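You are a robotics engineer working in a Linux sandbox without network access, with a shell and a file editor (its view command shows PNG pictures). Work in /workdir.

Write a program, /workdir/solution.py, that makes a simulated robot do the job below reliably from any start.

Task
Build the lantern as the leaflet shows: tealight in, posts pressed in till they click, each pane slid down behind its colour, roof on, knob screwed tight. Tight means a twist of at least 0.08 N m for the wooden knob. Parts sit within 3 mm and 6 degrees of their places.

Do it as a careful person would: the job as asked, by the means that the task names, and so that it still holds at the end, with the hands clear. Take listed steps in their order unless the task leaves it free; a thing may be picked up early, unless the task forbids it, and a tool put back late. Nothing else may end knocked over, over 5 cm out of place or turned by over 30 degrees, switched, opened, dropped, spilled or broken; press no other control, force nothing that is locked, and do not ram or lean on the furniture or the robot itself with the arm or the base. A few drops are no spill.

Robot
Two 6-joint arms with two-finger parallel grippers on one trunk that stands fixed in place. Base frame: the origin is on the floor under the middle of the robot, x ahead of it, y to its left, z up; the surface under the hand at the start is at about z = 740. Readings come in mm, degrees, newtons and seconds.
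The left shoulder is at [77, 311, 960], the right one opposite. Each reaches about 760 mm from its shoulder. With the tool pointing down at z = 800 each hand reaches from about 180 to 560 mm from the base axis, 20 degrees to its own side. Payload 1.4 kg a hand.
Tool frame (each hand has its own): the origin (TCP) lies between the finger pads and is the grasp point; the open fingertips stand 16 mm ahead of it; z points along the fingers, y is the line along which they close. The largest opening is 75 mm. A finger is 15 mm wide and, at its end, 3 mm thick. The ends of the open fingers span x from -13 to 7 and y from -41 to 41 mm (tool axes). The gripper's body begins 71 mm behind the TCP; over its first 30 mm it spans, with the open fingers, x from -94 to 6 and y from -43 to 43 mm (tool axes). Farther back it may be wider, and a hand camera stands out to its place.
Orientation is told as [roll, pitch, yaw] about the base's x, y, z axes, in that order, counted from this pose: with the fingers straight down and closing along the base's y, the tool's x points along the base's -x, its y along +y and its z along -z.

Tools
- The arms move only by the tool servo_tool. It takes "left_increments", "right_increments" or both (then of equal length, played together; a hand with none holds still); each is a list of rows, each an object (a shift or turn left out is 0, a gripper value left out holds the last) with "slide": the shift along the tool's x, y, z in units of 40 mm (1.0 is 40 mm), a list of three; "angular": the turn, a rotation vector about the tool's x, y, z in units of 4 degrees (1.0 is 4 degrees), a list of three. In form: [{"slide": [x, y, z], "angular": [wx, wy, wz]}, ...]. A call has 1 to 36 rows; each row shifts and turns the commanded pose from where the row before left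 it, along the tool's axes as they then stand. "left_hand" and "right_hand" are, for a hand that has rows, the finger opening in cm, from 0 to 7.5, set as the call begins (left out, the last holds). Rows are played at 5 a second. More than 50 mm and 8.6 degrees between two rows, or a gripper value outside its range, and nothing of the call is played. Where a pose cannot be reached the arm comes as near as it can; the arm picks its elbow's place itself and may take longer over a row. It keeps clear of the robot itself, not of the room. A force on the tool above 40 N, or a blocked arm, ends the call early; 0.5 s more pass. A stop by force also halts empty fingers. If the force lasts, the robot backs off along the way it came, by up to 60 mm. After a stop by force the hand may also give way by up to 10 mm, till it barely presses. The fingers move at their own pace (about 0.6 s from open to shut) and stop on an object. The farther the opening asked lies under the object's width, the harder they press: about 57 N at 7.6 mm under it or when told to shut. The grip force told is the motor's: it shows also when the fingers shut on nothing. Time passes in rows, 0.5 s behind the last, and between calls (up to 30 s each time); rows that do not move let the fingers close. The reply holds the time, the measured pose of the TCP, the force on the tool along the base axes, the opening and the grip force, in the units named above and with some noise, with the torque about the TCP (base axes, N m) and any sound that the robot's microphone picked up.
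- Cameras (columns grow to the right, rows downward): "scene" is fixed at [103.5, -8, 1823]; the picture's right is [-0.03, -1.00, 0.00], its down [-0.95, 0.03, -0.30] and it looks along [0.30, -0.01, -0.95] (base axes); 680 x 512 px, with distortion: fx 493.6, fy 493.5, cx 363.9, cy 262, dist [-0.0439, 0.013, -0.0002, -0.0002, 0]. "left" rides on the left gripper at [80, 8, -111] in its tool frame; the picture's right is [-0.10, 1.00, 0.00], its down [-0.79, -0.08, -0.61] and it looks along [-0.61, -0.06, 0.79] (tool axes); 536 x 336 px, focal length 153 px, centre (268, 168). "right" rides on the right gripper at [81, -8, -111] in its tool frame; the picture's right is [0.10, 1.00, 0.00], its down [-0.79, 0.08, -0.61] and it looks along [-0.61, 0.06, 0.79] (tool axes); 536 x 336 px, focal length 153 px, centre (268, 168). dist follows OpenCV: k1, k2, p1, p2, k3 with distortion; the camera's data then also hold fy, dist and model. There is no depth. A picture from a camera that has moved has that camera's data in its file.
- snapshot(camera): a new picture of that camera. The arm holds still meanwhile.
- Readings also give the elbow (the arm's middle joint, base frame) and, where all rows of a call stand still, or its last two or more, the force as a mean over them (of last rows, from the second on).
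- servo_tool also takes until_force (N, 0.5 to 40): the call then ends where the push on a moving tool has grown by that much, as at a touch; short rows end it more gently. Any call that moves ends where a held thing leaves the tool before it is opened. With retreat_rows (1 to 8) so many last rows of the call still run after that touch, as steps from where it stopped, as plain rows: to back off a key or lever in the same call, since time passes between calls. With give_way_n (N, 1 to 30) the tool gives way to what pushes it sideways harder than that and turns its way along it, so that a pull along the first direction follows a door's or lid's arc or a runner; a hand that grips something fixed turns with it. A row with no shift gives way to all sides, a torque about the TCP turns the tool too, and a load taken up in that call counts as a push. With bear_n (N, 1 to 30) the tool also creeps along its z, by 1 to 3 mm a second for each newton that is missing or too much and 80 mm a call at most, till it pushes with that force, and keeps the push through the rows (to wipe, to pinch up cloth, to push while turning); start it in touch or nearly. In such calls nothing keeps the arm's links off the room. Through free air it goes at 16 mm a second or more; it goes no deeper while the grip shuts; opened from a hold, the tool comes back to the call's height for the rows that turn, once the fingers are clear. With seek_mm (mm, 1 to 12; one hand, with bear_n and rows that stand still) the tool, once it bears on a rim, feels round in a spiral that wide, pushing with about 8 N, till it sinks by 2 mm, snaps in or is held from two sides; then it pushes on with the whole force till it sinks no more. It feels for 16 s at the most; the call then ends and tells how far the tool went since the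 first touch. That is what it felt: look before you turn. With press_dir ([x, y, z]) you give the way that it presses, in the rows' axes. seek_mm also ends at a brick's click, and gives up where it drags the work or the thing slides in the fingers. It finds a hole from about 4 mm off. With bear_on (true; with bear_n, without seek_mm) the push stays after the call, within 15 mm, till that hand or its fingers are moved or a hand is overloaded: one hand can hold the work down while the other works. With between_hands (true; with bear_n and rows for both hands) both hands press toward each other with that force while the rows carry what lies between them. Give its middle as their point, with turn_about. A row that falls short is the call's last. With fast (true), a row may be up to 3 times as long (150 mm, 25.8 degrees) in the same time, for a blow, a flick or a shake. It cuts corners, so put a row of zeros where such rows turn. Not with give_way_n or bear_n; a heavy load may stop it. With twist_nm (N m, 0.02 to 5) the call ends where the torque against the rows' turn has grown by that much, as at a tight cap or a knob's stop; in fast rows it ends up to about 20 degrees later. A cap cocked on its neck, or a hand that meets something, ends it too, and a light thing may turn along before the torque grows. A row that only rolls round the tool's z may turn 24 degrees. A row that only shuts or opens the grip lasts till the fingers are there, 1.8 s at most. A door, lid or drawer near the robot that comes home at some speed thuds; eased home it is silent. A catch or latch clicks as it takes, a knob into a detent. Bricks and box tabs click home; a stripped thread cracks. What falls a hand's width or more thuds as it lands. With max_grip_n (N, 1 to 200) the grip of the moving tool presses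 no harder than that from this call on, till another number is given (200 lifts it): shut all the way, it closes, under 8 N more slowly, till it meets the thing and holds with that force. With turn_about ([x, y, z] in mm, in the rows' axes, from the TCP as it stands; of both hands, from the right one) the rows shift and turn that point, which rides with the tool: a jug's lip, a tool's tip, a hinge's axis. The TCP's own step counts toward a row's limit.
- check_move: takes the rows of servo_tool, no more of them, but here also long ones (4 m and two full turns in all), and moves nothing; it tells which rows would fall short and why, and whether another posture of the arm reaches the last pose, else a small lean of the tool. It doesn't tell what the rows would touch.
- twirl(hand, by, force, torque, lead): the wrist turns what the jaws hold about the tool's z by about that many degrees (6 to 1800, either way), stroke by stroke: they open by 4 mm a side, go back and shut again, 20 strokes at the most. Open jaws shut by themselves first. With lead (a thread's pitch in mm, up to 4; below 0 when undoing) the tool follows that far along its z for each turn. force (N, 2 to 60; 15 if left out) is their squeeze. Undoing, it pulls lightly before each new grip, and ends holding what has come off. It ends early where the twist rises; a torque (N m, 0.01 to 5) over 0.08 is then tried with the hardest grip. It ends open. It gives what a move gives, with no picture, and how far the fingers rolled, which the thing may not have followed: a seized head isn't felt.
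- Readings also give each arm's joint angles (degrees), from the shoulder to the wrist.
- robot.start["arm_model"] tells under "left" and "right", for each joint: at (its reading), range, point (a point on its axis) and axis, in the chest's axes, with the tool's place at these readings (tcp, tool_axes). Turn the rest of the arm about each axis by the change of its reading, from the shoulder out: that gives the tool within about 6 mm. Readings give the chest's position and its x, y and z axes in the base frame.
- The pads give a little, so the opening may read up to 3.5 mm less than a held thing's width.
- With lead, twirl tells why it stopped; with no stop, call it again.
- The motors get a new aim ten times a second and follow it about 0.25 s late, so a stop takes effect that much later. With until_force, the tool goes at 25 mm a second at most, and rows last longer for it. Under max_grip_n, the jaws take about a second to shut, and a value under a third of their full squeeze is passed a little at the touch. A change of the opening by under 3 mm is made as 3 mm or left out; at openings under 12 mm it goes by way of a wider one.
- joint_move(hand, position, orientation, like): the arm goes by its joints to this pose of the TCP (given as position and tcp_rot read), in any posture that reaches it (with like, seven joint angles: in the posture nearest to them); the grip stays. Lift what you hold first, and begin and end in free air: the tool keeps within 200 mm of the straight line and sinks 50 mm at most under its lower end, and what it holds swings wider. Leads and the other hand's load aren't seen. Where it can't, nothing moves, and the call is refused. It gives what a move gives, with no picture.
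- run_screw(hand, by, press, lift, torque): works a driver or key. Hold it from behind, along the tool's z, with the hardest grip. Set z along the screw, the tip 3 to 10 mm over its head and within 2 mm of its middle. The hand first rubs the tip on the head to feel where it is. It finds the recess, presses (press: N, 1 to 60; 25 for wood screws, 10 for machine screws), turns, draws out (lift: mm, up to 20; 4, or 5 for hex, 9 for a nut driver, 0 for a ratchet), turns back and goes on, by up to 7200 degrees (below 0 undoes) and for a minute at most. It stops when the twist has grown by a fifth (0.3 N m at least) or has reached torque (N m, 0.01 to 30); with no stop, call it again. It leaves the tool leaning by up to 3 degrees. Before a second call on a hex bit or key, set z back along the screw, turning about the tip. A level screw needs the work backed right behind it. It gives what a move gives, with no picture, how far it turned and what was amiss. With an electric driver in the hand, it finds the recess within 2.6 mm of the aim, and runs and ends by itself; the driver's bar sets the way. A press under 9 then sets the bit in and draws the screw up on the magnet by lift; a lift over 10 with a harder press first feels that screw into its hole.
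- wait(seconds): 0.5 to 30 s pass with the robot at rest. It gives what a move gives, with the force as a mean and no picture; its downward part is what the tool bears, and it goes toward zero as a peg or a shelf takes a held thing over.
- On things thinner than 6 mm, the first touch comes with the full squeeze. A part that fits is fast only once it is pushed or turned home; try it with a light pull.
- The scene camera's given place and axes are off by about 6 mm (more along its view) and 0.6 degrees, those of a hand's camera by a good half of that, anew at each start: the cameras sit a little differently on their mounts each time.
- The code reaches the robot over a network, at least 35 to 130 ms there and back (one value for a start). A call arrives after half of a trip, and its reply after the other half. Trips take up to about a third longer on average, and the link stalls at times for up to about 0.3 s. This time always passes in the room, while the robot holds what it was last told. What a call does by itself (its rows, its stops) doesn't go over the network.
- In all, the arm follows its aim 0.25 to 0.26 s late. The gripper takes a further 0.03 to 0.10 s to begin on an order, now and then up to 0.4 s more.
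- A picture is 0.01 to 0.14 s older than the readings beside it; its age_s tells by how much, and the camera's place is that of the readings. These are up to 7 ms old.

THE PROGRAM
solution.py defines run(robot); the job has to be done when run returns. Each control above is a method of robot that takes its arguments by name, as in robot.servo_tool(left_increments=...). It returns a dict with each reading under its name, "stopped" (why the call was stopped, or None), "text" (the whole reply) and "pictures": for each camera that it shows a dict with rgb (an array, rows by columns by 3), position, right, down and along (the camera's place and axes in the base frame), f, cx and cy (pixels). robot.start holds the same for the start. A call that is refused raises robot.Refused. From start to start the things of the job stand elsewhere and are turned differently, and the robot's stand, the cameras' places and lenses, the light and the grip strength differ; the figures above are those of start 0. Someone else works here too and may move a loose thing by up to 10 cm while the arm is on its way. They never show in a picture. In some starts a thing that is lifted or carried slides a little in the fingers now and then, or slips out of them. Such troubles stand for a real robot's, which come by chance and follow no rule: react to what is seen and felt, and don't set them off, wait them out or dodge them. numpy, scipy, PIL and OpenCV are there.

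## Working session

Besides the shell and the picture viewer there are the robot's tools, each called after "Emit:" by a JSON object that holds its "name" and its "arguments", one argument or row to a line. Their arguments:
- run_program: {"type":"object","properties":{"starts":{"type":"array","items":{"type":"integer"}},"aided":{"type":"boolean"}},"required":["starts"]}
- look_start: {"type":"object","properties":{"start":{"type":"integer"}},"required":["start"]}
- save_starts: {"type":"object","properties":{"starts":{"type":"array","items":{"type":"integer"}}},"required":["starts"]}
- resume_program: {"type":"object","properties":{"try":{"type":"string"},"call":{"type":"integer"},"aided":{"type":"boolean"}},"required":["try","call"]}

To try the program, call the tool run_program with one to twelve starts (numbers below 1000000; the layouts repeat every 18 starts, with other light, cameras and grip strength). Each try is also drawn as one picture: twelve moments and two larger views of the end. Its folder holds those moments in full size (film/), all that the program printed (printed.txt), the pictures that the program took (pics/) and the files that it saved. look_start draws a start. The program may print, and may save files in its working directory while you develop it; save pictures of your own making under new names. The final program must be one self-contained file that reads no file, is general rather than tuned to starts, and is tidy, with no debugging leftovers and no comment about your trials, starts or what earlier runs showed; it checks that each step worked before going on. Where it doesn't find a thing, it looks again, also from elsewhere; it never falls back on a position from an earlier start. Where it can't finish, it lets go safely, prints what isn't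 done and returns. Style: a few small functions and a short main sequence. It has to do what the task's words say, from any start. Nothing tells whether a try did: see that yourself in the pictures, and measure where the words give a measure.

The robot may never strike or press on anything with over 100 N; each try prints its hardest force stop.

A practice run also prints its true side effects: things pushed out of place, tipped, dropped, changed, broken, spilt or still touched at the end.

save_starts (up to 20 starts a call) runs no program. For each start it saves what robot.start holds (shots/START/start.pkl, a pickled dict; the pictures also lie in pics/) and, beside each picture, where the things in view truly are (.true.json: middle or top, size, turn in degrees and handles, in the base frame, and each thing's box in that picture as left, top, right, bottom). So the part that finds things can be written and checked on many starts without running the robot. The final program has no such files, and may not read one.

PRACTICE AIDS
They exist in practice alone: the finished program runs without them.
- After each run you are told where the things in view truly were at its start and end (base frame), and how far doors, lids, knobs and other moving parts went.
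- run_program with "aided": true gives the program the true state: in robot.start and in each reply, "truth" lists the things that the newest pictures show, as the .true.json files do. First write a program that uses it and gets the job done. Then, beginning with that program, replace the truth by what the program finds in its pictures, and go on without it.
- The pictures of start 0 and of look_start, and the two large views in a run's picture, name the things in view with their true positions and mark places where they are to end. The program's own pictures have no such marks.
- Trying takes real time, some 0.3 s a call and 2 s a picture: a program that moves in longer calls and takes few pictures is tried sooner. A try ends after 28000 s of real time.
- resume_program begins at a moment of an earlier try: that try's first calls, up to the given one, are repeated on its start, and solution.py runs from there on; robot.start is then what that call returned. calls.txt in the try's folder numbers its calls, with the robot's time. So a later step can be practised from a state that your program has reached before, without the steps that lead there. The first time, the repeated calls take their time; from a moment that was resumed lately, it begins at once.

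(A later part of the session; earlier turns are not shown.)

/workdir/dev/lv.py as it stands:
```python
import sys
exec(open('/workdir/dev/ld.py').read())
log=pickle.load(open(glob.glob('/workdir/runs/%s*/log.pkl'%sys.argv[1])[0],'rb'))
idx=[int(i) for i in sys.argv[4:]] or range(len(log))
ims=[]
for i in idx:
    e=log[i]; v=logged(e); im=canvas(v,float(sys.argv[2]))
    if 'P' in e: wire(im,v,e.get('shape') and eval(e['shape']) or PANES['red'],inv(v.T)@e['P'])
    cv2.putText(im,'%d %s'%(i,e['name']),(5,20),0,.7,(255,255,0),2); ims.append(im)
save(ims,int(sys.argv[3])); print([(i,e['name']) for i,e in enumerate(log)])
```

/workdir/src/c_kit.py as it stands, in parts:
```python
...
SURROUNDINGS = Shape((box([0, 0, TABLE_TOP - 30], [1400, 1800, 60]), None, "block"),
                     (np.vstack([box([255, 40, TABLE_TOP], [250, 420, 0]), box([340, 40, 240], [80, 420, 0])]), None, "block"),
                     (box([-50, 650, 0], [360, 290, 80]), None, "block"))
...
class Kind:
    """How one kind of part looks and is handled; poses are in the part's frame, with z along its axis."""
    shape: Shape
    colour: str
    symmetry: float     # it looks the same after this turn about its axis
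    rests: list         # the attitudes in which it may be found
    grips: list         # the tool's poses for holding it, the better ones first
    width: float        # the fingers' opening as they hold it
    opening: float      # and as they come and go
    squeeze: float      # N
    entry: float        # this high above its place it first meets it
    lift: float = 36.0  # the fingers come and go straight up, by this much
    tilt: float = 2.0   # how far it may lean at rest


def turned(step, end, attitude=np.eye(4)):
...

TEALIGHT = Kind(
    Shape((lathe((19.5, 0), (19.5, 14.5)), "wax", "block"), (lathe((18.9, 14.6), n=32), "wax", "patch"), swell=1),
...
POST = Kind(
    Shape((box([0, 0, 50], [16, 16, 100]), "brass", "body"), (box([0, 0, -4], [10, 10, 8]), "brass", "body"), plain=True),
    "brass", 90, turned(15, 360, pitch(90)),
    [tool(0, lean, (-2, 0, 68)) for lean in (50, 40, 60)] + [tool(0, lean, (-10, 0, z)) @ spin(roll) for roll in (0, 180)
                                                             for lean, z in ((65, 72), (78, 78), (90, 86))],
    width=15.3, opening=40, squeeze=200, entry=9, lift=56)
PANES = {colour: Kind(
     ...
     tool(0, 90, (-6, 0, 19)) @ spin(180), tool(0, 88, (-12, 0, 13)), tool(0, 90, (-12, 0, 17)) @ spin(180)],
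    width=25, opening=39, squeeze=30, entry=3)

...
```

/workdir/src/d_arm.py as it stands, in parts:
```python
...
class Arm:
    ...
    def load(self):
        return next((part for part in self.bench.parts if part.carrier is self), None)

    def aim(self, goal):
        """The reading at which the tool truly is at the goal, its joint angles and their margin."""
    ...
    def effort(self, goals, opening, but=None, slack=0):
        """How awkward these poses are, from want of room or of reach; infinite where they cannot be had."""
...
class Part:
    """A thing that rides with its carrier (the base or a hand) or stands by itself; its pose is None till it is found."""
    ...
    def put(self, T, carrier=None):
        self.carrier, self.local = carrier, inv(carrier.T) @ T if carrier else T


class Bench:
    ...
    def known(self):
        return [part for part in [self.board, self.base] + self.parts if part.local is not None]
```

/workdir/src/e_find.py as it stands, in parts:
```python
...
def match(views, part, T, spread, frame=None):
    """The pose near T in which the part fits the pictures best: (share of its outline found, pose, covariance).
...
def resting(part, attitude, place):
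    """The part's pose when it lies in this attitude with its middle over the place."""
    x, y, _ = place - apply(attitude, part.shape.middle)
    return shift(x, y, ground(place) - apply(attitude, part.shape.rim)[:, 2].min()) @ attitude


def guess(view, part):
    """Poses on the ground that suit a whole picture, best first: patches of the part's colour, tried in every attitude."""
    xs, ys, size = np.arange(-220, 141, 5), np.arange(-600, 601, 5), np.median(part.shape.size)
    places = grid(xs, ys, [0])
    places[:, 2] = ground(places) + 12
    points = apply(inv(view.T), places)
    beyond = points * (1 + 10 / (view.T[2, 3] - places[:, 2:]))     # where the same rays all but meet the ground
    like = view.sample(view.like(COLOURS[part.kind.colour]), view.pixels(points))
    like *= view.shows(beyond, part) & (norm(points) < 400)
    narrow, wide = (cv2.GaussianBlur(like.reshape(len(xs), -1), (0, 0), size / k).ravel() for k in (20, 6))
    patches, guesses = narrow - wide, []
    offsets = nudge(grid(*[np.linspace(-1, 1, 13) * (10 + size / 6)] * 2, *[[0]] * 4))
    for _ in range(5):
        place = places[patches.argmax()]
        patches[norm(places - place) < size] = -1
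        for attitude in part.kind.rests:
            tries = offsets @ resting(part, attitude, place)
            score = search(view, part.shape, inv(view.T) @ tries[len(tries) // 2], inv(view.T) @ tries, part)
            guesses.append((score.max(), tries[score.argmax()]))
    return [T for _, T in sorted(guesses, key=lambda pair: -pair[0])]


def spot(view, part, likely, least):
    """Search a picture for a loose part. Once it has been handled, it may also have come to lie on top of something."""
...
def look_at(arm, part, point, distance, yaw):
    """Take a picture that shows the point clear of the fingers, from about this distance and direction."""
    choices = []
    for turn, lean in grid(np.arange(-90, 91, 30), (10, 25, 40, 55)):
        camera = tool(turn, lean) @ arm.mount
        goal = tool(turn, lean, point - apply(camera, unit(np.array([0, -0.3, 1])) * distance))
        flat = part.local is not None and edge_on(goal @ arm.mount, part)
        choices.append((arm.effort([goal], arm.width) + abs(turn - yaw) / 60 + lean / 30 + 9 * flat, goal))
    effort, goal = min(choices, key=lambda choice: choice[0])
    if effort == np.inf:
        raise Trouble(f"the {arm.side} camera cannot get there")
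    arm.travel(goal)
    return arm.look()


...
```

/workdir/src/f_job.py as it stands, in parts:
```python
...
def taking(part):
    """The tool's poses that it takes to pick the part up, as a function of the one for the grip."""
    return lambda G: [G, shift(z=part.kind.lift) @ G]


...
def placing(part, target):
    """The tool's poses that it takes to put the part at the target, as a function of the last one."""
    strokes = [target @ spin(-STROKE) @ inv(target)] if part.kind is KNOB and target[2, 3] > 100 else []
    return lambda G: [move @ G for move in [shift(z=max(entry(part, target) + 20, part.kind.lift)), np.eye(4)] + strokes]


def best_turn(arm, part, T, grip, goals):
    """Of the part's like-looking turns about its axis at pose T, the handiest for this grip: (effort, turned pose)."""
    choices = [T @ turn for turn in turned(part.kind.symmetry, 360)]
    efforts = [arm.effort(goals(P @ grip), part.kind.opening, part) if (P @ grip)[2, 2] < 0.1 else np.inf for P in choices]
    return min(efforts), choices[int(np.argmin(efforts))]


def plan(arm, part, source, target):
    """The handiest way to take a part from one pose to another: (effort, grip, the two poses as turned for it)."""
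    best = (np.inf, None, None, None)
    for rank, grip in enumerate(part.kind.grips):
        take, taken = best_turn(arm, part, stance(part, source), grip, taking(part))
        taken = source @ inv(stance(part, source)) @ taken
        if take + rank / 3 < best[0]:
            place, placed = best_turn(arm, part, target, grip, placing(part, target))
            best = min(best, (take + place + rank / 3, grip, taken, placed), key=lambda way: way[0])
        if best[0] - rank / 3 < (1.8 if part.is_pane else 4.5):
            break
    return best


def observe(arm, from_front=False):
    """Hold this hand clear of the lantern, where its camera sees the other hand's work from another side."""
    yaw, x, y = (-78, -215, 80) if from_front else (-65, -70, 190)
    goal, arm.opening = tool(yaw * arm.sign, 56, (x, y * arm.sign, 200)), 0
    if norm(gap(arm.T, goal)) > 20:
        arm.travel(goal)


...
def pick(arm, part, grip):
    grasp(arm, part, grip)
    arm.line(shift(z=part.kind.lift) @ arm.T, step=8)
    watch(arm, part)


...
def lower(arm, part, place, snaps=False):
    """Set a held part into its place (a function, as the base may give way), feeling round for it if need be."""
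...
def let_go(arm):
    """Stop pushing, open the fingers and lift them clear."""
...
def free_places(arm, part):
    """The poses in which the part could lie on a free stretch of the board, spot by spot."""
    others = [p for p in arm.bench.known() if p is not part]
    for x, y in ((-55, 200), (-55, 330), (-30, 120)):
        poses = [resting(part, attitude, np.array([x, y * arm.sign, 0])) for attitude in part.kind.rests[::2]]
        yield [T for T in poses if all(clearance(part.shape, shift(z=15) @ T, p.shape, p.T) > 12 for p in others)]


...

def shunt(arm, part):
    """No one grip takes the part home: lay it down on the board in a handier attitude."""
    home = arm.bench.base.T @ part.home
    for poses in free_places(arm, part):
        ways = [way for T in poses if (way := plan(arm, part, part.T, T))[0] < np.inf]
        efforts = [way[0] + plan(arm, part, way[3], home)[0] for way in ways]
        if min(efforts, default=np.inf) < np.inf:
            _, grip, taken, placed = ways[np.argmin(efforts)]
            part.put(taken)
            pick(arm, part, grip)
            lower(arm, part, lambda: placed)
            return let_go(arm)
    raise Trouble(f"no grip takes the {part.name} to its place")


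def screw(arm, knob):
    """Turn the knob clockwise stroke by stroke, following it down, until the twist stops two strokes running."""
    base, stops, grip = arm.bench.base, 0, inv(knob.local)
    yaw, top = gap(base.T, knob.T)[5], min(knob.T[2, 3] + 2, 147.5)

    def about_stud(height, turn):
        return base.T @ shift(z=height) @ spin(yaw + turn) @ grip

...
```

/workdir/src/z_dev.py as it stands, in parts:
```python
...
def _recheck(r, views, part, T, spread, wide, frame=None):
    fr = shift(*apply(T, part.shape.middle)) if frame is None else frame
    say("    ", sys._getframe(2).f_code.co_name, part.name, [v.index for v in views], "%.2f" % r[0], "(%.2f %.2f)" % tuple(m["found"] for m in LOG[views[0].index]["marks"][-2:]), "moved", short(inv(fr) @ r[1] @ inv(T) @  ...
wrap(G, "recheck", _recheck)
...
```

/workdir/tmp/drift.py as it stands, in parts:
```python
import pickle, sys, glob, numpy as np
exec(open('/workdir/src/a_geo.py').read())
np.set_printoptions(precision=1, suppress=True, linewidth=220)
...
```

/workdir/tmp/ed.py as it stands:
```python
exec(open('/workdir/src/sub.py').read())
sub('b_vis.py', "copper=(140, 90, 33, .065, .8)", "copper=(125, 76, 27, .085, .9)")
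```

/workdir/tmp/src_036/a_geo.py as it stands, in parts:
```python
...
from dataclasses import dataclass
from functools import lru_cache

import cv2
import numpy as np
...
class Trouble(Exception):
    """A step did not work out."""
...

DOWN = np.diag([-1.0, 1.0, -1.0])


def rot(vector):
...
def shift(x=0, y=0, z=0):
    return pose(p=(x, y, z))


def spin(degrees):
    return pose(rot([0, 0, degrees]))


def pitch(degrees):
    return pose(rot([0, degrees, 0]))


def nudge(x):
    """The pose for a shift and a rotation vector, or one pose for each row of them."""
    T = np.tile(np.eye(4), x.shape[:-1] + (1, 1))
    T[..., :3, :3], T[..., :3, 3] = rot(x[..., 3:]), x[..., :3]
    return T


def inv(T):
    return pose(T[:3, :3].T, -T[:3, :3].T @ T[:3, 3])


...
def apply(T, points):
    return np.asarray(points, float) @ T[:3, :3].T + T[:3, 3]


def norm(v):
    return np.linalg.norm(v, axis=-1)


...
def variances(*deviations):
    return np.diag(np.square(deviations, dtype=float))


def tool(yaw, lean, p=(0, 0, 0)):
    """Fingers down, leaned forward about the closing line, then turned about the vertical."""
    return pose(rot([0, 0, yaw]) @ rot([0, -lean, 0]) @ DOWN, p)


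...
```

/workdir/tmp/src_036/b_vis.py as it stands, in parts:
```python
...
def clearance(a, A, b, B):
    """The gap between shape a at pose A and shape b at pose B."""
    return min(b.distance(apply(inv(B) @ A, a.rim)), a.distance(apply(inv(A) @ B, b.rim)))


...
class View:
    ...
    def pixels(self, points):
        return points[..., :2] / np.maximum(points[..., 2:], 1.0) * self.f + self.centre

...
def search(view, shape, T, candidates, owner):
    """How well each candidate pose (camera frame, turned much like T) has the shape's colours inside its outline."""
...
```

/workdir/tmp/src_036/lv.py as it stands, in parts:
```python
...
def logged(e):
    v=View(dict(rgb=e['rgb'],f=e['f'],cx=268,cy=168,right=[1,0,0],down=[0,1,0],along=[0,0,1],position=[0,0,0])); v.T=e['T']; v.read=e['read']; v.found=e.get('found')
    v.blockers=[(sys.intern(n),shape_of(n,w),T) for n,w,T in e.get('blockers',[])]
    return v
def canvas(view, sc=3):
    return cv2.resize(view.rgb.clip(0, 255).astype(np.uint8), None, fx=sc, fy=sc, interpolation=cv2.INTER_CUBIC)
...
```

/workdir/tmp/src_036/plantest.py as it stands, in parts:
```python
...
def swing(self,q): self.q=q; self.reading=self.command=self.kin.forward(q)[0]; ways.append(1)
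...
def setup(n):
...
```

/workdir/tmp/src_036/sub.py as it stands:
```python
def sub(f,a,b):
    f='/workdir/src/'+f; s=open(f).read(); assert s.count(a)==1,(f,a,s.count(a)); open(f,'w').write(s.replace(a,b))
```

```bash
cd /workdir; cat src/plantest.py src/offline.py tmp/lying.py; cat tmp/x_drop.py
```

```text
"""Plans (no physics) for the saved layouts."""
import sys, json, time
exec(open('/workdir/src/lv.py').read())
class Stub:
    def __init__(s,n): s.start=pickle.load(open(f'/workdir/shots/{n}/start.pkl','rb'))
def yl(T):
    z, y = T[:3, 2], T[:3, 1]
    return "%4.0f/%3.0f" % (np.degrees(np.arctan2(-y[0], y[1])), np.degrees(np.arctan2(z[0] * y[1] - z[1] * y[0], -z[2])))
ways=[]
def swing(self,q): self.q=q; self.reading=self.command=self.kin.forward(q)[0]; ways.append(1)
def play(self,w,**k):
    self.reply=dict(stopped=None)
    for r in w:
        self.q,m=self.kin.solve(r,self.q); self.reading=self.command=r
        if m<0.5: print('      !! out of reach %.1f'%m,sys._getframe(2).f_code.co_name)
def fingers(self,o,**k): self.opening=o; self.width=o or NOW[0].kind.width
Arm.swing=swing; Arm.play=play; Arm.fingers=fingers; Arm.look=lambda s:None
NOW=[None]
def stubs():
    G=globals()
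    def sink(arm,part,target,limit): arm.line(target@inv(part.local)); arm.clicked=True; return True
    def at_home(arm,part): part.put(part.home,arm.bench.base); return True
    def screw(arm,k):
        arm.line(spin(-STROKE)@arm.T); k.put(k.T); arm.fingers(40)
    G.update(confirm=lambda v,p:True,watch=lambda a,p:0,sink=sink,at_home=at_home,find=lambda a,p:0,screw=screw)
    pick0,lower0,travel0,scout0=pick,lower,Arm.travel,Arm.scout
    def travel(arm,goal):
        ways.clear(); t=time.time(); n[0]=0; travel0(arm,goal); arm.width=arm.opening or (arm.width if any(p.carrier is arm for p in arm.bench.parts) else 0)
        print(' [%d legs %d %.2f %.0fs]'%(len(ways),n[0],best[0],time.time()-t),end='')
    n=[0]; best=[0]
    def scout(arm,stops):
        r=scout0(arm,stops); n[0]+=1; best[0]=r[-1].max() if n[0]==1 else min(best[0],r[-1].max()); return r
    def pick2(arm,part,grip):
        NOW[0]=part; print('\n  %-12s'%part.name,'%.1f'%arm.effort([part.T@grip],part.kind.opening,part),yl(part.T@grip),end=''); pick0(arm,part,grip)
    def lower2(arm,part,f):
        print(' ->','%.1f'%arm.effort([f()@inv(part.local)],part.kind.opening,part),yl(f()@inv(part.local)),f()[:3,3].round(),end=''); return lower0(arm,part,f)
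    G.update(pick=pick2,lower=lower2); Arm.travel=travel; Arm.scout=scout
def setup(n):
    th={}
    for f in glob.glob(f'/workdir/shots/{n}/pics/*.true.json'):
        for t in json.load(open(f))['things']: th.setdefault(t['name'],t)
    b=Bench(Stub(n)); o=np.array(th['blue glass pane']['centre'])-[57,-160,29]; b.frame=shift(*o); b.base=Part('base',BASE,np.eye(4)); b.base.spread=np.eye(3)
    posts=[Part("post", POST.shape, shift(x, y, -8), POST, shift(i * SOCKET, j * SOCKET, -1)) for (x, y), (i, j) in zip(POST_RACK, [(1, -1), (1, 1), (-1, -1), (-1, 1)])]
    slot=dict(zip(("blue", "green", "yellow", "red"),PANE_RACK))
    panes=[Part(c+' pane',PANES[c].shape,shift(*slot[c],-20)@pitch(2.7),PANES[c],spin(90*k)@shift(SOCKET)) for k,c in enumerate(SIDES)]
    t=th['beeswax tealight']; tea=Part('tealight',TEALIGHT.shape,shift(*(t['centre']-o))@pose(rot([t['tilt'],0,0]))@shift(z=-7.5),TEALIGHT,shift(z=-4))
    t=th['lantern roof']; roof=Part('roof',ROOF.shape,shift(*(t['centre']-o))@spin(t['yaw']+90)@shift(z=-28),ROOF,shift(z=94))
    t=th['wooden knob']; knob=Part('knob',KNOB.shape,shift(*(t['centre']-o))@spin(t['yaw'])@pitch(t['tilt'])@shift(z=-17),KNOB,shift(z=141))
    b.parts=[tea,*posts,*panes,roof,knob]; return b
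if __name__=='__main__' and sys.argv[0].endswith('plantest.py'):
  stubs()
  for n in map(int,sys.argv[2:]):
    print('\nlayout',n,end=''); b=setup(n); t=time.time()
    for arm in b.left,b.right: arm.swing(arm.aim(tool(10*arm.sign,30,(-70,200*arm.sign,190)))[1])
    if sys.argv[1]=='part':
        tea=b.parts[0]; insist(b.right,tea)
        for p in b.parts[1:9]: p.put(p.home,b.base)
    try: build(b); withdraw(b)
    except Trouble as e: print('FAILED',e)
    print('\n  %.0fs'%(time.time()-t))
"""Restores a checkpoint offline, with stub motions."""
import sys; _argv=sys.argv; sys.argv=['x']
exec(open('/workdir/src/plantest.py').read())
sys.argv=_argv
def restore(path):
    class U(pickle.Unpickler):
        def persistent_load(self, k): return None if k == "robot" else eval(k, globals())
    b=U(open(path,'rb')).load()[1]; return b
def why(arm,T,opening,load=None,but=None):
    own=[('hand',hand_shape(round(opening),arm.sign),T)]+([('load',load.shape,T@load.local)] if load else [])
    things=[('surr',SURROUNDINGS,np.eye(4)),('trunk',TRUNK,inv(arm.bench.frame))]+[(p.name,p.shape,p.T) for p in arm.bench.known() if p is not load and p is not but]
    r=[(round(clearance(s,P,s2,P2),1),n,n2) for n,s,P in own for n2,s2,P2 in things]
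    r+=[(round(clearance(s,P,hand_shape(round(arm.other.width),-arm.sign),arm.other.T)-25,1),n,'other') for n,s,P in own]
    return min(r)
import sys; sys.argv=['x']
exec(open('/workdir/src/plantest.py').read())
b=setup(1); arm=b.left
for a in b.left,b.right: a.swing(a.aim(tool(10*a.sign,30,(-70,200*a.sign,190)))[1])
observe(b.right)
b.parts[0].put(b.parts[0].home,b.base)
p=b.parts[1]
for place in ((-60,100),(10,110),(-150,100),(-130,-20),(0,-95),(110,120),(130,0),(-60,340)):
    out=[]
    for att in p.kind.rests[::3]:
        T=resting(p,att,np.array([*place,0])); p.put(T)
        if min(clearance(p.shape,shift(z=1)@T,q.shape,q.T) for q in b.known() if q is not p)<-2: out.append('  -  '); continue
        e=plan(arm,p,T,p.home)[0]
        tk=min(best_turn(arm,p,T,g,taking(p))[0] for g in p.kind.grips)
        out.append('%4.1f/%4.1f'%(e,tk))
    print(place,out,flush=True)

# drops parts on purpose, to exercise the recovery
_pick, DROPS = pick, {}
def pick(arm, part, grip):
    _pick(arm, part, grip)
    if not DROPS:
        DROPS["rng"] = rng = np.random.default_rng(int(abs(arm.robot.start["left_position"][0] * 1000 + arm.robot.start["right_position"][2] * 10)))
        DROPS["todo"] = [0, int(rng.integers(1, 5)), 9, 10]
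    k, rng = arm.bench.parts.index(part), DROPS["rng"]
    if k in DROPS["todo"]:
        DROPS["todo"].remove(k)
        way = np.r_[unit(-part.T[:2, 3]) * rng.uniform(0, 30), rng.uniform(5, 25)] * [k not in (1, 2, 3, 4), k not in (1, 2, 3, 4), 1]
        if k in (1, 2, 3, 4): way[:2] = rng.normal(size=2) * 8
        with suppress(Trouble):
            arm.line(shift(*way) @ arm.T)
        say("DROP", part.name, part.T[:3, 3])
        arm.fingers(min(arm.width + 20, 75))
        raise Trouble("dropped on purpose")
_insist = insist
def insist(arm, part):
    try:
        _insist(arm, part)
    except Trouble as t:
        say("GAVE UP", t)
        if part.kind in (POST, ROOF): raise
```

```bash
cd /workdir; cat > tmp/mc.py <<'E'
import sys; A=sys.argv[1:]; sys.argv=['x']
exec(open('/workdir/src/plantest.py').read())
what, seed, N = A[0], int(A[1]), int(A[2]); rng=np.random.default_rng(seed)
G=globals(); did=[]
def _pick(arm, part, grip): did.append('%.0f'%arm.effort(taking(part)(part.T@grip),part.kind.opening,part))
def _lower(arm, part, place, snaps=False): part.put(place())
G.update(pick=_pick, lower=_lower, let_go=lambda a:0)
B={n:setup(n) for n in (1,0,7,9)}
for b in B.values():
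    for a in b.left,b.right: a.swing(a.aim(tool(10*a.sign,30,(-70,200*a.sign,190)))[1])
    observe(b.left); observe(b.right)
k=0
while k<N:
    n=rng.choice([1,1,0,7,9]); b=B[n]; i=dict(tea=0,roof=9,knob=10)[what]
    for q in b.parts[:i]: q.put(q.home,b.base)
    p=b.parts[i]; arm=b.right if what=='tea' else b.left
    lo,hi=dict(tea=([-150,-560],[150,-320]),roof=([-130,130],[10,400]),knob=([-110,290],[110,500]))[what]
    place=np.r_[rng.uniform(lo,hi),0]; att=p.kind.rests[0 if rng.random()<.3 else rng.integers(len(p.kind.rests))]
    T=resting(p,att,place); p.put(T)
    if min(clearance(p.shape,shift(z=1)@T,q.shape,q.T) for q in b.known() if q is not p)<0.5 or clearance(p.shape,shift(z=5)@T,SURROUNDINGS,np.eye(4))<0: continue
    k+=1; t=time.time(); e=plan(arm,p,T,p.home)[0]; s='%.1f'%e
    if e==np.inf:
        did.clear()
        try: shunt(arm,p); s='shunt %s then %.1f'%(did[0],plan(arm,p,p.T,p.home)[0])
        except Trouble: s='FAIL'
    print(what,n,place[:2].round(),'axis',T[:3,2].round(1),s,'%.0fs'%(time.time()-t),flush=True)
E
export OMP_NUM_THREADS=1 OPENBLAS_NUM_THREADS=1; (timeout 560 python tmp/mc.py knob 1 70 > tmp/mc1.txt 2>&1 &) ; timeout 200 python tmp/mc.py tea 1 60 > tmp/mc2.txt 2>&1; timeout 200 python tmp/mc.py roof 1 50 > tmp/mc3.txt 2>&1; sleep 150; wc -l tmp/mc?.txt; grep -h FAIL tmp/mc[123].txt; grep -c shunt tmp/mc?.txt; tail -3 tmp/mc1.txt
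```

```text
  53 tmp/mc1.txt
  60 tmp/mc2.txt
  50 tmp/mc3.txt
 163 total
knob 1 [ 75. 397.] axis [ 1.  -0.3  0. ] FAIL 14s
knob 0 [ 78. 471.] axis [1.  0.3 0. ] FAIL 10s
knob 1 [ 75. 443.] axis [-1.  -0.3  0. ] FAIL 12s
knob 0 [104. 453.] axis [-0.5 -0.9  0. ] FAIL 13s
tmp/mc1.txt:8
tmp/mc2.txt:0
tmp/mc3.txt:0
knob 1 [-105.  464.] axis [0. 0. 1.] 3.0 1s
knob 1 [-81. 371.] axis [-0.9  0.5  0. ] shunt 2 then 4.2 14s
knob 9 [-18. 307.] axis [0. 0. 1.] 3.0 1s
```

```bash
cd /workdir; cat tmp/respot.py tmp/short.py; for f in runs/038*/printed.txt; do echo == $f; awk '/DROP post/{f=1} /===== (yellow|red|green|blue|roof)/{f=0} f' $f | grep "DROP\|plan\|again\|GAVE\|=====\|spot" | cut -c1-150 | sed 's/  */ /g' | head -8; done
```

```text
import sys,re,time; runs=sys.argv[1:]; sys.argv=['x']
exec(open('/workdir/src/lv.py').read())
m0=match; got=[]
def match(*a): r=m0(*a); got.append(r[0]); return r
S={}
for d in sorted(sum([glob.glob('/workdir/runs/%s*'%r) for r in runs],[])):
    L=pickle.load(open(d+'/log.pkl','rb'))
    for l in open(d+'/printed.txt'):
        m=re.search(r'spot (.*?) (\d+) (True|False) (\[.*?\]|None)',l)
        if m:
            name,i=m[1],int(m[2]); e=L[i]; v=logged(e); k=kind_of(name)
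            if name!="roof": continue
            close=any(b[0]==name for b in v.blockers)
            v.blockers=[b for b in v.blockers if b[0]!=name]; got.clear()
            p=Part(name,k.shape,None,k); t=time.time(); r=spot(v,p,[],.4)
            tr=[t for t in e['truth'] if name.split()[0] in t['name']]
            b0=[np.array(t['centre'])-[57,-160,29] for t in L[8]['truth']+L[9]['truth']+L[10]['truth'] if t['name']=='blue glass pane'][0]
            err=norm(apply(p.T,k.shape.middle)+b0-tr[0]['centre']) if r and tr else 99
            S.setdefault((name,'close' if close else 'far','good' if err<12 else 'bad'),[]).append('%.0f'%(100*max(got,default=0))+('' if err<12 else '(%s:%d)'%(d[-11:].replace('_start','/'),i)))
for k in sorted(S): print(k,' '.join(sorted(S[k])))
LAST = 4
def _early(arm, part):
    if arm.bench.parts.index(part) > LAST: raise RuntimeError("enough")
wrap(G, "insist", None, _early)
== runs/038_start56/printed.txt
== runs/038_start57/printed.txt
[221 228s] DROP post [ 70.8 309.9 51.9]
dropped on purpose; trying again
[227 236s] spot roof 66 True [-35.7 220.6 -19.2 -0.4 0.1 8. ] [76.5 76.3 75.2 54.4 5.8 6.2]
[230 240s] spot roof 67 True [-35.5 220.7 -18.9 0.3 -0.4 8. ] [70.1 75.4 69.7 65.4 39.3 0. 0. ]
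[233 243s] spot knob 68 True [ -10.6 456.5 -16.3 106.3 35.2 -106.3] [63.4 88.2 63.5 90. 68.4 60.1]
[236 246s] spot knob 69 True [ -11.2 456.8 -16.5 105.6 36.3 -105.2] [83.4 83.4 84.1 55.5 56.7 76.2 74.6]
[238 249s] spot post 70 True [ 53. 328.9 1.4 -75.5 79. 65.1] [ 0. 0.2 75.7 74.8 74.9 74.9 70.9 60. ]
[240 252s] spot post 71 True [ 53.4 329.1 1.1 -75.7 78.9 65.5] [83. 80.2 75.7 76.6 78.7 58.7 54.9]
== runs/038_start58/printed.txt
[94 114s] DROP post [ 72.8 121.1 61.6]
dropped on purpose; trying again
[100 122s] spot roof 32 True [-35.7 220.7 -19.1 -0.3 0.1 8. ] [73.1 73.2 64.4 34. 14.1 3.4]
[102 124s] spot roof 33 True [-37.7 220.6 -18. 1.2 -1.4 8. ] [71.6 74.1 73.4 60.6 8.6 7.5 5.9]
[104 126s] spot knob 34 True [ -8.5 435.1 -16.3 9.8 89.3 -9.8] [85.6 64.4 84.2 64.4 84.6 65. ]
[106 128s] spot knob 35 True [ -7.5 435.8 -16.7 11. 89.9 -11. ] [85. 86.2 59. 56.2 82.9 85. 82.9]
[109 133s] spot post 36 True [ 43. 132.3 -12. -75.1 63.4 66.3] [ 0. 0. 67.2 59.4 57.6 65.7 57.5 61.2]
[111 136s] spot post 37 True [ 42. 132.8 -12.4 -71.3 69.6 71.2] [84.2 87. 74.5 23.9 87.7 36.4 81.1]
== runs/038_start59/printed.txt
[137 171s] DROP post [ 51.7 197.2 56.8]
dropped on purpose; trying again
[143 179s] spot roof 42 True [-35.6 220.3 -19.5 -0.5 -0.1 8.1] [72.4 72.3 70.6 59.6 12.1 9.2]
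[145 182s] spot roof 43 True [-36.2 220.9 -19. -0.2 -0.5 8. ] [79.7 78.9 79.1 72.2 59.5 14. 14.1]
[147 185s] spot knob 44 True [ -7.5 338.2 -7.5 17.2 88.9 -17.2] [62.6 88.6 87.7 70.5 69.5 62.2]
[149 188s] spot knob 45 True [ -7.2 338.7 -7.7 17.7 88.7 -17.6] [88.2 90.1 90.2 67.4 90. 90.1 64.3]
[152 192s] spot post 46 True [ 33.6 99.5 -13.7 -69.1 63.4 61.7] [ 6.6 0.2 72.5 67.7 55.2 64.4 47.7 63.7]
[154 195s] spot post 47 True [ 41.3 191.7 -16. 70.6 68.7 -77.2] [67.9 68.9 82.5 51.9 52.6 71.2 62.8]
== runs/038_start60/printed.txt
[161 170s] DROP post [ 75.8 261.1 58.1]
dropped on purpose; trying again
[167 179s] spot roof 52 True [-35.9 221. -18.8 -0.6 0.1 8.1] [73.4 73.6 64.5 57.7 15.3 11.4]
[170 182s] spot roof 53 True [-36.1 220.8 -19. -0.8 -0. 7.9] [66.7 68.6 68.9 61.4 40.8 0. 0. ]
[173 184s] spot knob 54 True [-14.3 391.4 -7.2 14.4 89.4 -14.3] [64.2 84.7 63. 79.1 81.5 58.9]
[175 187s] spot knob 55 True [-13.5 391.7 -7.6 14.8 89.6 -14.7] [84.1 54.8 69.5 55.6 83.8 84.1 83.9]
[177 190s] spot post 56 True [ 61.8 298.9 3.3 -116.5 7.8 109. ] [ 0. 0. 77.5 78.3 82.6 81.1 78.6 68.9]
[179 193s] spot post 57 True [ 63.4 297.2 4.9 -117.4 9.1 107. ] [67.3 65.6 66.2 46.1 61.8 53.3 39.4]
== runs/038_start61/printed.txt
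[95 118s] DROP post [ 81. 149.6 61. ]
dropped on purpose; trying again
[101 126s] spot roof 32 True [-51.8 236.3 -18.4 -1.7 1. 3.1] [58.9 60. 27.1 13.9 24.2 11.4]
[103 128s] spot roof 33 True [-51.4 234.9 -19.1 0.4 -0.6 3.7] [78.4 78.6 78.5 40.6 77.2 52.4 56.9]
[105 130s] spot knob 34 True [ 2.5 448.3 -16.3 50.7 79.7 -50.5] [86.3 88.3 52. 56.1 73.9 51.4]
[107 133s] spot knob 35 True [ 4. 447.8 -17.5 51.9 79.3 -51.3] [83.5 79.7 85.7 49.4 38. 67.6 38. ]
[110 138s] spot post 36 True [ 71.3 148.3 -7.3 -0.1 0.4 -4.7] [35.8 61.7 53.6 38.6 50.5 35. 36.7 41.9]
[112 142s] spot post 37 True [ 72. 148.6 -7.1 0. -0.1 -2.7] [70.4 30.9 49.4 39.9 61.2 32.2 47.5]
== runs/038_start62/printed.txt
[167 190s] DROP post [ 61.1 259.1 56.5]
dropped on purpose; trying again
[173 199s] spot roof 52 True [-35.6 220.9 -19.3 -0.3 0.1 8. ] [76.8 76.9 76.3 56.8 18.8 10.9]
[175 201s] spot roof 53 True [-37.2 220.8 -18. 1.2 -1.6 8.2] [74.5 73.9 75.3 69.3 43.3 12.2 0. ]
[177 203s] spot knob 54 True [ 20.6 370.7 -20.1 0. -0.3 0.2] [87.5 73.1 77.6 72.7 76.1 61.7]
[179 206s] spot knob 55 True [ 20.5 371.1 -20.4 -0.1 -0.8 -0. ] [89.4 89.7 50.5 51.3 46.5 55.5 50.8]
[182 210s] spot post 56 True [-80.8 175.6 7.2 -5.3 95.4 3.6] [ 0. 2.1 82.1 78.1 77.2 85.8 71.8 66.2]
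[184 213s] spot post 57 True [ 10.4 180.6 -5.3 120.1 6.3 -125.5] [55.1 53.5 68.3 71.9 38.5 32. 26.4]
== runs/038_start63/printed.txt
[247 286s] DROP post [ 79.1 255.4 68.7]
dropped on purpose; trying again
[253 295s] spot post 68 True [ 50.8 253.4 -1.4 -105.1 29.9 88.4] [ 0. 3.1 30.7 35.9 45.5 40.6 62.7 31.9]
[255 298s] spot post 69 True [ 52. 249.7 -0.7 -105.4 32.9 89.1] [86.4 84. 86.1 80.3 81.7 66.4 70.8]
[255 298s] plan post inf cpu 29
[286 335s] spot post 76 True [ 10.3 141.9 -13.8 108.4 28.9 -111.4] [76.1 4.5 73.2 67.7 36.3 60.7 35.2 45.3]
[288 337s] spot post 77 True [ 10.7 141.5 -14.2 111.3 29.7 -107.6] [85.6 83. 86.9 73. 66.4 76.1 67.2]
[288 337s] plan post inf cpu 35
```

```bash
cd /workdir/src; python - <<'E'
exec(open('/workdir/src/sub.py').read())
sub('c_kit.py', '''    tilt: float = 2.0   # how far it may lean at rest
''', '''    tilt: float = 2.0   # how far it may lean at rest
    spare: tuple = ()   # more grips, which only serve to move it about while it lies
''')
sub('c_kit.py', '''TEALIGHT = Kind(''', '''def across(heights, back):
    """Grips across a lying part at these points of its axis, with the TCP so far short of it."""
    return [tool(0, lean, (0, 0, z)) @ shift(z=-back) @ spin(roll)
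            for z in heights for lean in (90, 65, 115, 45, 135) for roll in (0, 180)]


TEALIGHT = Kind(''')
sub('c_kit.py', "width=15.3, opening=40, squeeze=200, entry=9, lift=56)", "width=15.3, opening=30, squeeze=200, entry=9, lift=56, spare=across((50, 75, 25), 11))")
sub('c_kit.py', "width=25, opening=39, squeeze=30, entry=3)", "width=25, opening=39, squeeze=30, entry=3, spare=across([21], 7))")
sub('f_job.py', '''    """The poses in which the part could lie on a free stretch of the board, spot by spot."""
    others = [p for p in arm.bench.known() if p is not part]
    for x, y in ((-55, 200), (-55, 330), (-30, 120)):
''', '''    """The poses in which the part could lie on a free stretch of the board or in front of it, spot by spot."""
    others = [p for p in arm.bench.known() if p is not part]
    for x, y in ((-55, 200), (-55, 330), (-170, 200), (-170, 90), (-30, 120)):
''')
s=open('f_job.py').read()
a=s.index('def shunt'); b=s.index('def screw')
s=s[:a]+'''def shunt(arm, part):
    """No one grip takes the part home: lay it down where it is handier."""
    home, best = arm.bench.base.T @ part.home, (np.inf, None, None, None)
    takes = [(*best_turn(arm, part, part.T, grip, taking(part)), grip) for grip in [*part.kind.grips, *part.kind.spare]]
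    takes = [take for take in sorted(takes, key=first)[:5] if take[0] < np.inf]
    for poses in free_places(arm, part):
        for T in poses if takes and best[0] > 12 else []:
            later = plan(arm, part, T, home)[0]
            for effort, taken, grip in takes:
                if effort + later + 1 < best[0]:
                    place, placed = best_turn(arm, part, T, grip, placing(part, T))
                    best = min(best, (effort + place + later, grip, taken, placed), key=first)
    _, grip, taken, placed = best
    if grip is None:
        raise Trouble(f"no grip takes the {part.name} to its place")
    part.put(taken)
    pick(arm, part, grip)
    lower(arm, part, lambda: placed)
    let_go(arm)


'''+s[b:]
s=s.replace('key=lambda way: way[0]','key=first')
open('f_job.py','w').write(s)
s=open('e_find.py').read()
s=s.replace('key=lambda choice: choice[0]','key=first').replace('sorted(guesses, key=lambda pair: -pair[0])','sorted(guesses, key=first, reverse=True)')
open('e_find.py','w').write(s)
sub('a_geo.py','''from functools import lru_cache
''','''from functools import lru_cache
from operator import itemgetter
''')
sub('a_geo.py','''DOWN = np.diag([-1.0, 1.0, -1.0])
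''','''DOWN = np.diag([-1.0, 1.0, -1.0])
first = itemgetter(0)
''')
E
cd /workdir; head -20 src/lv.py | cut -c1-200
python - <<'E'
s=open('/workdir/tmp/mc.py').read()
s=s.replace("dict(tea=0,roof=9,knob=10)[what]","dict(tea=0,roof=9,knob=10,post=int(rng.integers(1,5)))[what]\n    for q,T0 in zip(b.parts,b.T0): q.put(T0)")
s=s.replace("    observe(b.left); observe(b.right)","    observe(b.left); observe(b.right); b.T0=[q.T for q in b.parts]")
s=s.replace("knob=([-110,290],[110,500]))","knob=([-110,290],[110,500]),post=([-130,-20],[150,340]))")
open('/workdir/tmp/mc.py','w').write(s)
E
export OMP_NUM_THREADS=1 OPENBLAS_NUM_THREADS=1; (timeout 540 python tmp/mc.py knob 1 70 > tmp/mc1.txt 2>&1 &) ; timeout 545 python tmp/mc.py post 1 60 > tmp/mc2.txt 2>&1; grep -h "FAIL\|shunt" tmp/mc1.txt; cat tmp/mc2.txt
```

```text
"""lv.py RUN scale cols idx...  : logged pictures with the fitted outlines"""
import sys, pickle, glob
exec(''.join(open(f).read() for f in sorted(glob.glob('/workdir/src/[a-g]_*.py'))))
np.set_printoptions(precision=1,suppress=True,linewidth=200)
def kind_of(name):
    return PANES[name.split()[0]] if 'pane' in name else dict(tealight=TEALIGHT,post=POST,roof=ROOF,knob=KNOB)[name]
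SIDES=['yellow','green','red','blue']; BASE=base_shape(SIDES)
def shape_of(name,width=None):
    return hand_shape(round(width)) if name in('left','right') else BOARD if name=='board' else BASE if name=='base' else kind_of(name).shape
def loadlog(run): return pickle.load(open(glob.glob('/workdir/runs/%s*/log.pkl'%run)[0],'rb'))
def logged(e):
    v=View(dict(rgb=e['rgb'],f=e['f'],cx=268,cy=168,right=[1,0,0],down=[0,1,0],along=[0,0,1],position=[0,0,0])); v.T=e['T']; v.read=e['read']; v.found=e.get('found')
    v.blockers=[(sys.intern(n),shape_of(n,w),T) for n,w,T in e.get('blockers',[])]
    return v
def canvas(view, sc=3):
    return cv2.resize(view.rgb.clip(0, 255).astype(np.uint8), None, fx=sc, fy=sc, interpolation=cv2.INTER_CUBIC)
def draw(im, view, shape, T, owner=None, col=(255, 0, 255)):
    sc = im.shape[1] / view.rgb.shape[1]
    index, normal, weight = view.outline(shape, T, owner)
    for u in view.pixels(apply(T, shape.point[index])):
knob 1 [ 31. 459.] axis [0.5 0.9 0. ] shunt 2 then 4.6 13s
knob 9 [ -4. 478.] axis [-1.  -0.3  0. ] shunt 2 then 4.2 10s
knob 7 [ 29. 370.] axis [-1.   0.3  0. ] shunt 1 then 4.2 13s
knob 7 [ 81. 423.] axis [-0.7  0.7  0. ] shunt 2 then 4.2 12s
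knob 1 [-82. 369.] axis [-0.9  0.5  0. ] shunt 1 then 4.2 11s
knob 7 [ 19. 466.] axis [-0.9  0.5  0. ] shunt 2 then 4.2 12s
knob 7 [ 92. 435.] axis [-1.  -0.3  0. ] shunt 2 then 3.7 11s
knob 1 [-63. 318.] axis [-1.   0.3  0. ] shunt 1 then 4.2 11s
knob 9 [107. 449.] axis [0.5 0.9 0. ] shunt 2 then 4.2 12s
post 0 [145. 326.] axis [-0.3  1.   0. ] 5.3 0s
post 0 [-85. 329.] axis [0. 1. 0.] 5.0 0s
post 1 [22. 51.] axis [1.  0.3 0. ] shunt 3 then 5.0 4s
post 1 [-94. 115.] axis [-1.   0.3  0. ] shunt 1 then 5.0 4s
post 0 [ -4. 112.] axis [1. 0. 0.] shunt 2 then 5.6 2s
post 9 [-23. 117.] axis [1. 0. 0.] 6.2 0s
post 1 [-60.   7.] axis [-0. -1.  0.] shunt 2 then 6.0 2s
post 9 [-53.  28.] axis [1. 0. 0.] shunt 2 then 5.0 2s
post 0 [ 81. 102.] axis [1. 0. 0.] shunt 5 then 5.0 6s
post 9 [14. 89.] axis [1. 0. 0.] shunt 7 then 5.0 5s
post 9 [-18. 106.] axis [ 1.  -0.3  0. ] shunt 3 then 5.0 5s
post 9 [ -7. 130.] axis [-0.5 -0.9  0. ] 5.3 0s
post 1 [-20.  29.] axis [0.9 0.5 0. ] shunt 3 then 6.0 2s
post 0 [-103.  116.] axis [-0.5  0.9  0. ] 11.6 0s
post 0 [-124.   39.] axis [-0. -1.  0.] 6.3 0s
post 1 [-93.  98.] axis [-0.3  1.   0. ] shunt 2 then 5.0 4s
post 0 [11. 61.] axis [1. 0. 0.] shunt 2 then 5.6 2s
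post 0 [ 22. 113.] axis [ 0.7 -0.7  0. ] shunt 2 then 5.6 2s
post 1 [-54. 335.] axis [ 0.5 -0.9  0. ] 5.5 0s
post 0 [100. 101.] axis [0.5 0.9 0. ] shunt 3 then 5.5 2s
post 9 [-32. 118.] axis [1. 0. 0.] 10.9 0s
post 1 [-33.  10.] axis [ 0.3 -1.   0. ] shunt 3 then 6.0 2s
post 1 [-26.  22.] axis [-1.  -0.3  0. ] shunt 2 then 5.0 4s
post 9 [120. 332.] axis [0. 1. 0.] FAIL 1s
post 0 [-50.  62.] axis [-0.7 -0.7  0. ] 5.0 0s
post 1 [-34. 338.] axis [-1.  -0.3  0. ] shunt 2 then 5.0 3s
post 7 [68. 47.] axis [-0. -1.  0.] shunt 4 then 5.0 5s
post 7 [-37. 103.] axis [1. 0. 0.] shunt 3 then 5.1 3s
post 9 [-44. 105.] axis [1. 0. 0.] 7.8 0s
post 7 [65. 27.] axis [0.3 1.  0. ] FAIL 1s
post 7 [-56.  49.] axis [-0.7 -0.7  0. ] 5.2 0s
post 7 [-95. 331.] axis [0.9 0.5 0. ] 5.5 0s
post 1 [-65. 324.] axis [1. 0. 0.] shunt 2 then 6.0 2s
post 7 [-70. 119.] axis [0.9 0.5 0. ] 5.8 0s
post 9 [ -0. 153.] axis [-0.7 -0.7  0. ] 5.5 0s
post 1 [-27.  27.] axis [-0.5 -0.9  0. ] 6.0 0s
post 1 [-59.  62.] axis [-0.3 -1.   0. ] 15.1 0s
post 7 [ 23. 147.] axis [-0. -1.  0.] shunt 2 then 5.0 3s
post 1 [-65. 125.] axis [1. 0. 0.] 8.1 0s
post 7 [-85. 110.] axis [-0.5 -0.9  0. ] 5.1 0s
post 1 [-22. 299.] axis [-1.  0.  0.] 8.2 0s
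post 1 [ 5. 47.] axis [0.9 0.5 0. ] shunt 3 then 5.0 5s
post 7 [-52. 333.] axis [1.  0.3 0. ] 6.2 0s
post 1 [ 6. 52.] axis [1. 0. 0.] shunt 3 then 6.0 2s
post 0 [ 15. 116.] axis [-0.7  0.7  0. ] shunt 2 then 5.0 4s
post 1 [-80.  -7.] axis [0. 1. 0.] FAIL 1s
post 1 [49. 96.] axis [1. 0. 0.] shunt 4 then 5.1 6s
post 0 [-35. 138.] axis [1. 0. 0.] 6.1 0s
post 1 [ -1. 107.] axis [ 0.9 -0.5  0. ] shunt 2 then 6.0 2s
post 1 [ -5. 134.] axis [1. 0. 0.] shunt 2 then 6.2 2s
post 0 [-30.  57.] axis [1. 0. 0.] shunt 2 then 5.5 2s
post 1 [-86. 306.] axis [-1.  0.  0.] shunt 1 then 5.0 4s
post 7 [  1. 105.] axis [1. 0. 0.] shunt 2 then 5.0 2s
post 1 [-42.  12.] axis [ 0.3 -1.   0. ] shunt 2 then 6.0 2s
post 7 [-11. 323.] axis [ 1.  -0.3  0. ] shunt 2 then 6.3 2s
post 7 [54. 33.] axis [1. 0. 0.] shunt 1 then 5.1 2s
post 7 [-15. 151.] axis [-1.  -0.3  0. ] shunt 2 then 5.0 3s
post 0 [-10.  64.] axis [1. 0. 0.] shunt 3 then 5.0 6s
post 0 [57. 41.] axis [ 0.7 -0.7  0. ] shunt 3 then 5.0 4s
post 1 [-15. 141.] axis [1.  0.3 0. ] shunt 2 then 6.2 2s
```

```bash
cd /workdir; cat > tmp/flip.py <<'E'
import sys,re,time; runs=sys.argv[1:]; sys.argv=['x']
exec(open('/workdir/src/lv.py').read())
ims=[]
for d in sorted(sum([glob.glob('/workdir/runs/%s*'%r) for r in runs],[])):
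    L=pickle.load(open(d+'/log.pkl','rb')); n=0
    for l in open(d+'/printed.txt'):
        m=re.search(r'spot post (\d+) True \[(.*?)\]',l)
        if m:
            i=int(m[1]); e=L[i]; v=logged(e); T=nudge(np.array(m[2].split(),float))
            if abs(T[2,2])>.5: continue
            dist=norm(v.T[:3,3]-apply(T,[0,0,46]))
            if dist>225 or n>=4: continue
            n+=1
            v.blockers=[b for b in v.blockers if not (b[0]=='post' and abs((v.T@b[2])[2,2])<.5)]
            p=Part('post',POST.shape,None,POST); sp=variances(4,4,4,3,3,3)
            a=match([v],p,T,sp); b=match([v],p,T@shift(z=92)@pitch(180),sp)
            tr=[t for t in e['truth'] if 'post' in t['name'] and t['tilt']>45]
            print(d[-7:],i,'%.2f %.2f'%(a[0],b[0]),'axis yaw %.0f'%np.degrees(np.arctan2(T[1,2],T[0,2])),[(t['yaw'],t['tilt']) for t in tr])
            im=canvas(v,4); c=((v.pixels(apply(inv(v.T)@T,[[0,0,46]]))[0]+.5)*4).astype(int)
            u=((v.pixels(apply(inv(v.T)@T,[[0,0,-20]]))[0]+.5)*4).astype(int); cv2.circle(im,tuple(map(int,u)),5,(255,0,255),-1)
            im=np.pad(im,((200,200),(200,200),(0,0)))[c[1]:c[1]+400,c[0]:c[0]+400].copy()
            cv2.putText(im,'%s %d %.2f %.2f'%(d[-2:],i,a[0],b[0]),(5,20),0,.7,(255,255,0),2); ims.append(im)
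ims=ims[:16]; ims+=[np.zeros_like(ims[0])]*(-len(ims)%4)
cv2.imwrite('/workdir/tmp/a.png',np.vstack([np.hstack(ims[k:k+4]) for k in range(0,len(ims),4)])[...,::-1])
E
python tmp/flip.py 038
```

```text
start56 60 0.84 0.82 axis yaw 0 [(-90.0, 85)]
start56 62 0.83 0.80 axis yaw -180 [(-90.0, 85)]
start56 100 0.53 0.48 axis yaw -152 [(-89.0, 90)]
start56 102 0.55 0.48 axis yaw -153 [(-89.0, 90)]
start57 71 0.84 0.78 axis yaw 90 [(180.0, 101)]
start57 79 0.81 0.73 axis yaw 180 [(-90.0, 90)]
start57 93 0.86 0.69 axis yaw -179 [(-90.0, 90)]
start57 105 0.92 0.73 axis yaw -180 [(-89.0, 90)]
start58 37 0.85 0.77 axis yaw 92 [(-91.0, 66), (-176.0, 90)]
start58 39 0.84 0.76 axis yaw 92 [(-91.0, 66), (-176.0, 90)]
start58 41 0.82 0.76 axis yaw 92 [(-91.0, 66), (-176.0, 90)]
start58 43 0.81 0.71 axis yaw 101 [(-91.0, 66), (-176.0, 90)]
start59 47 0.87 0.77 axis yaw -96 [(-4.0, 90)]
start59 49 0.86 0.84 axis yaw -97 [(-4.0, 90)]
start59 57 0.75 0.67 axis yaw -151 [(119.0, 90)]
start59 59 0.80 0.73 axis yaw -150 [(119.0, 90)]
start60 57 0.64 0.59 axis yaw 160 [(0.0, 98)]
start60 65 0.77 0.57 axis yaw -151 [(-168.0, 90)]
start60 68 0.80 0.60 axis yaw -151 [(-168.0, 90)]
start60 71 0.78 0.72 axis yaw -150 [(-168.0, 90)]
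start62 57 0.76 0.65 axis yaw -173 [(-60.0, 90)]
start62 59 0.69 0.65 axis yaw -173 [(-60.0, 90)]
start62 61 0.74 0.64 axis yaw -173 [(-60.0, 90)]
start62 63 0.73 0.49 axis yaw -173 [(-60.0, 90)]
start63 69 0.85 0.83 axis yaw 134 [(-136.0, 97)]
start63 77 0.83 0.68 axis yaw -149 [(-60.0, 90)]
start63 79 0.80 0.67 axis yaw -149 [(-60.0, 90)]
start63 81 0.82 0.69 axis yaw -149 [(-60.0, 90)]
```

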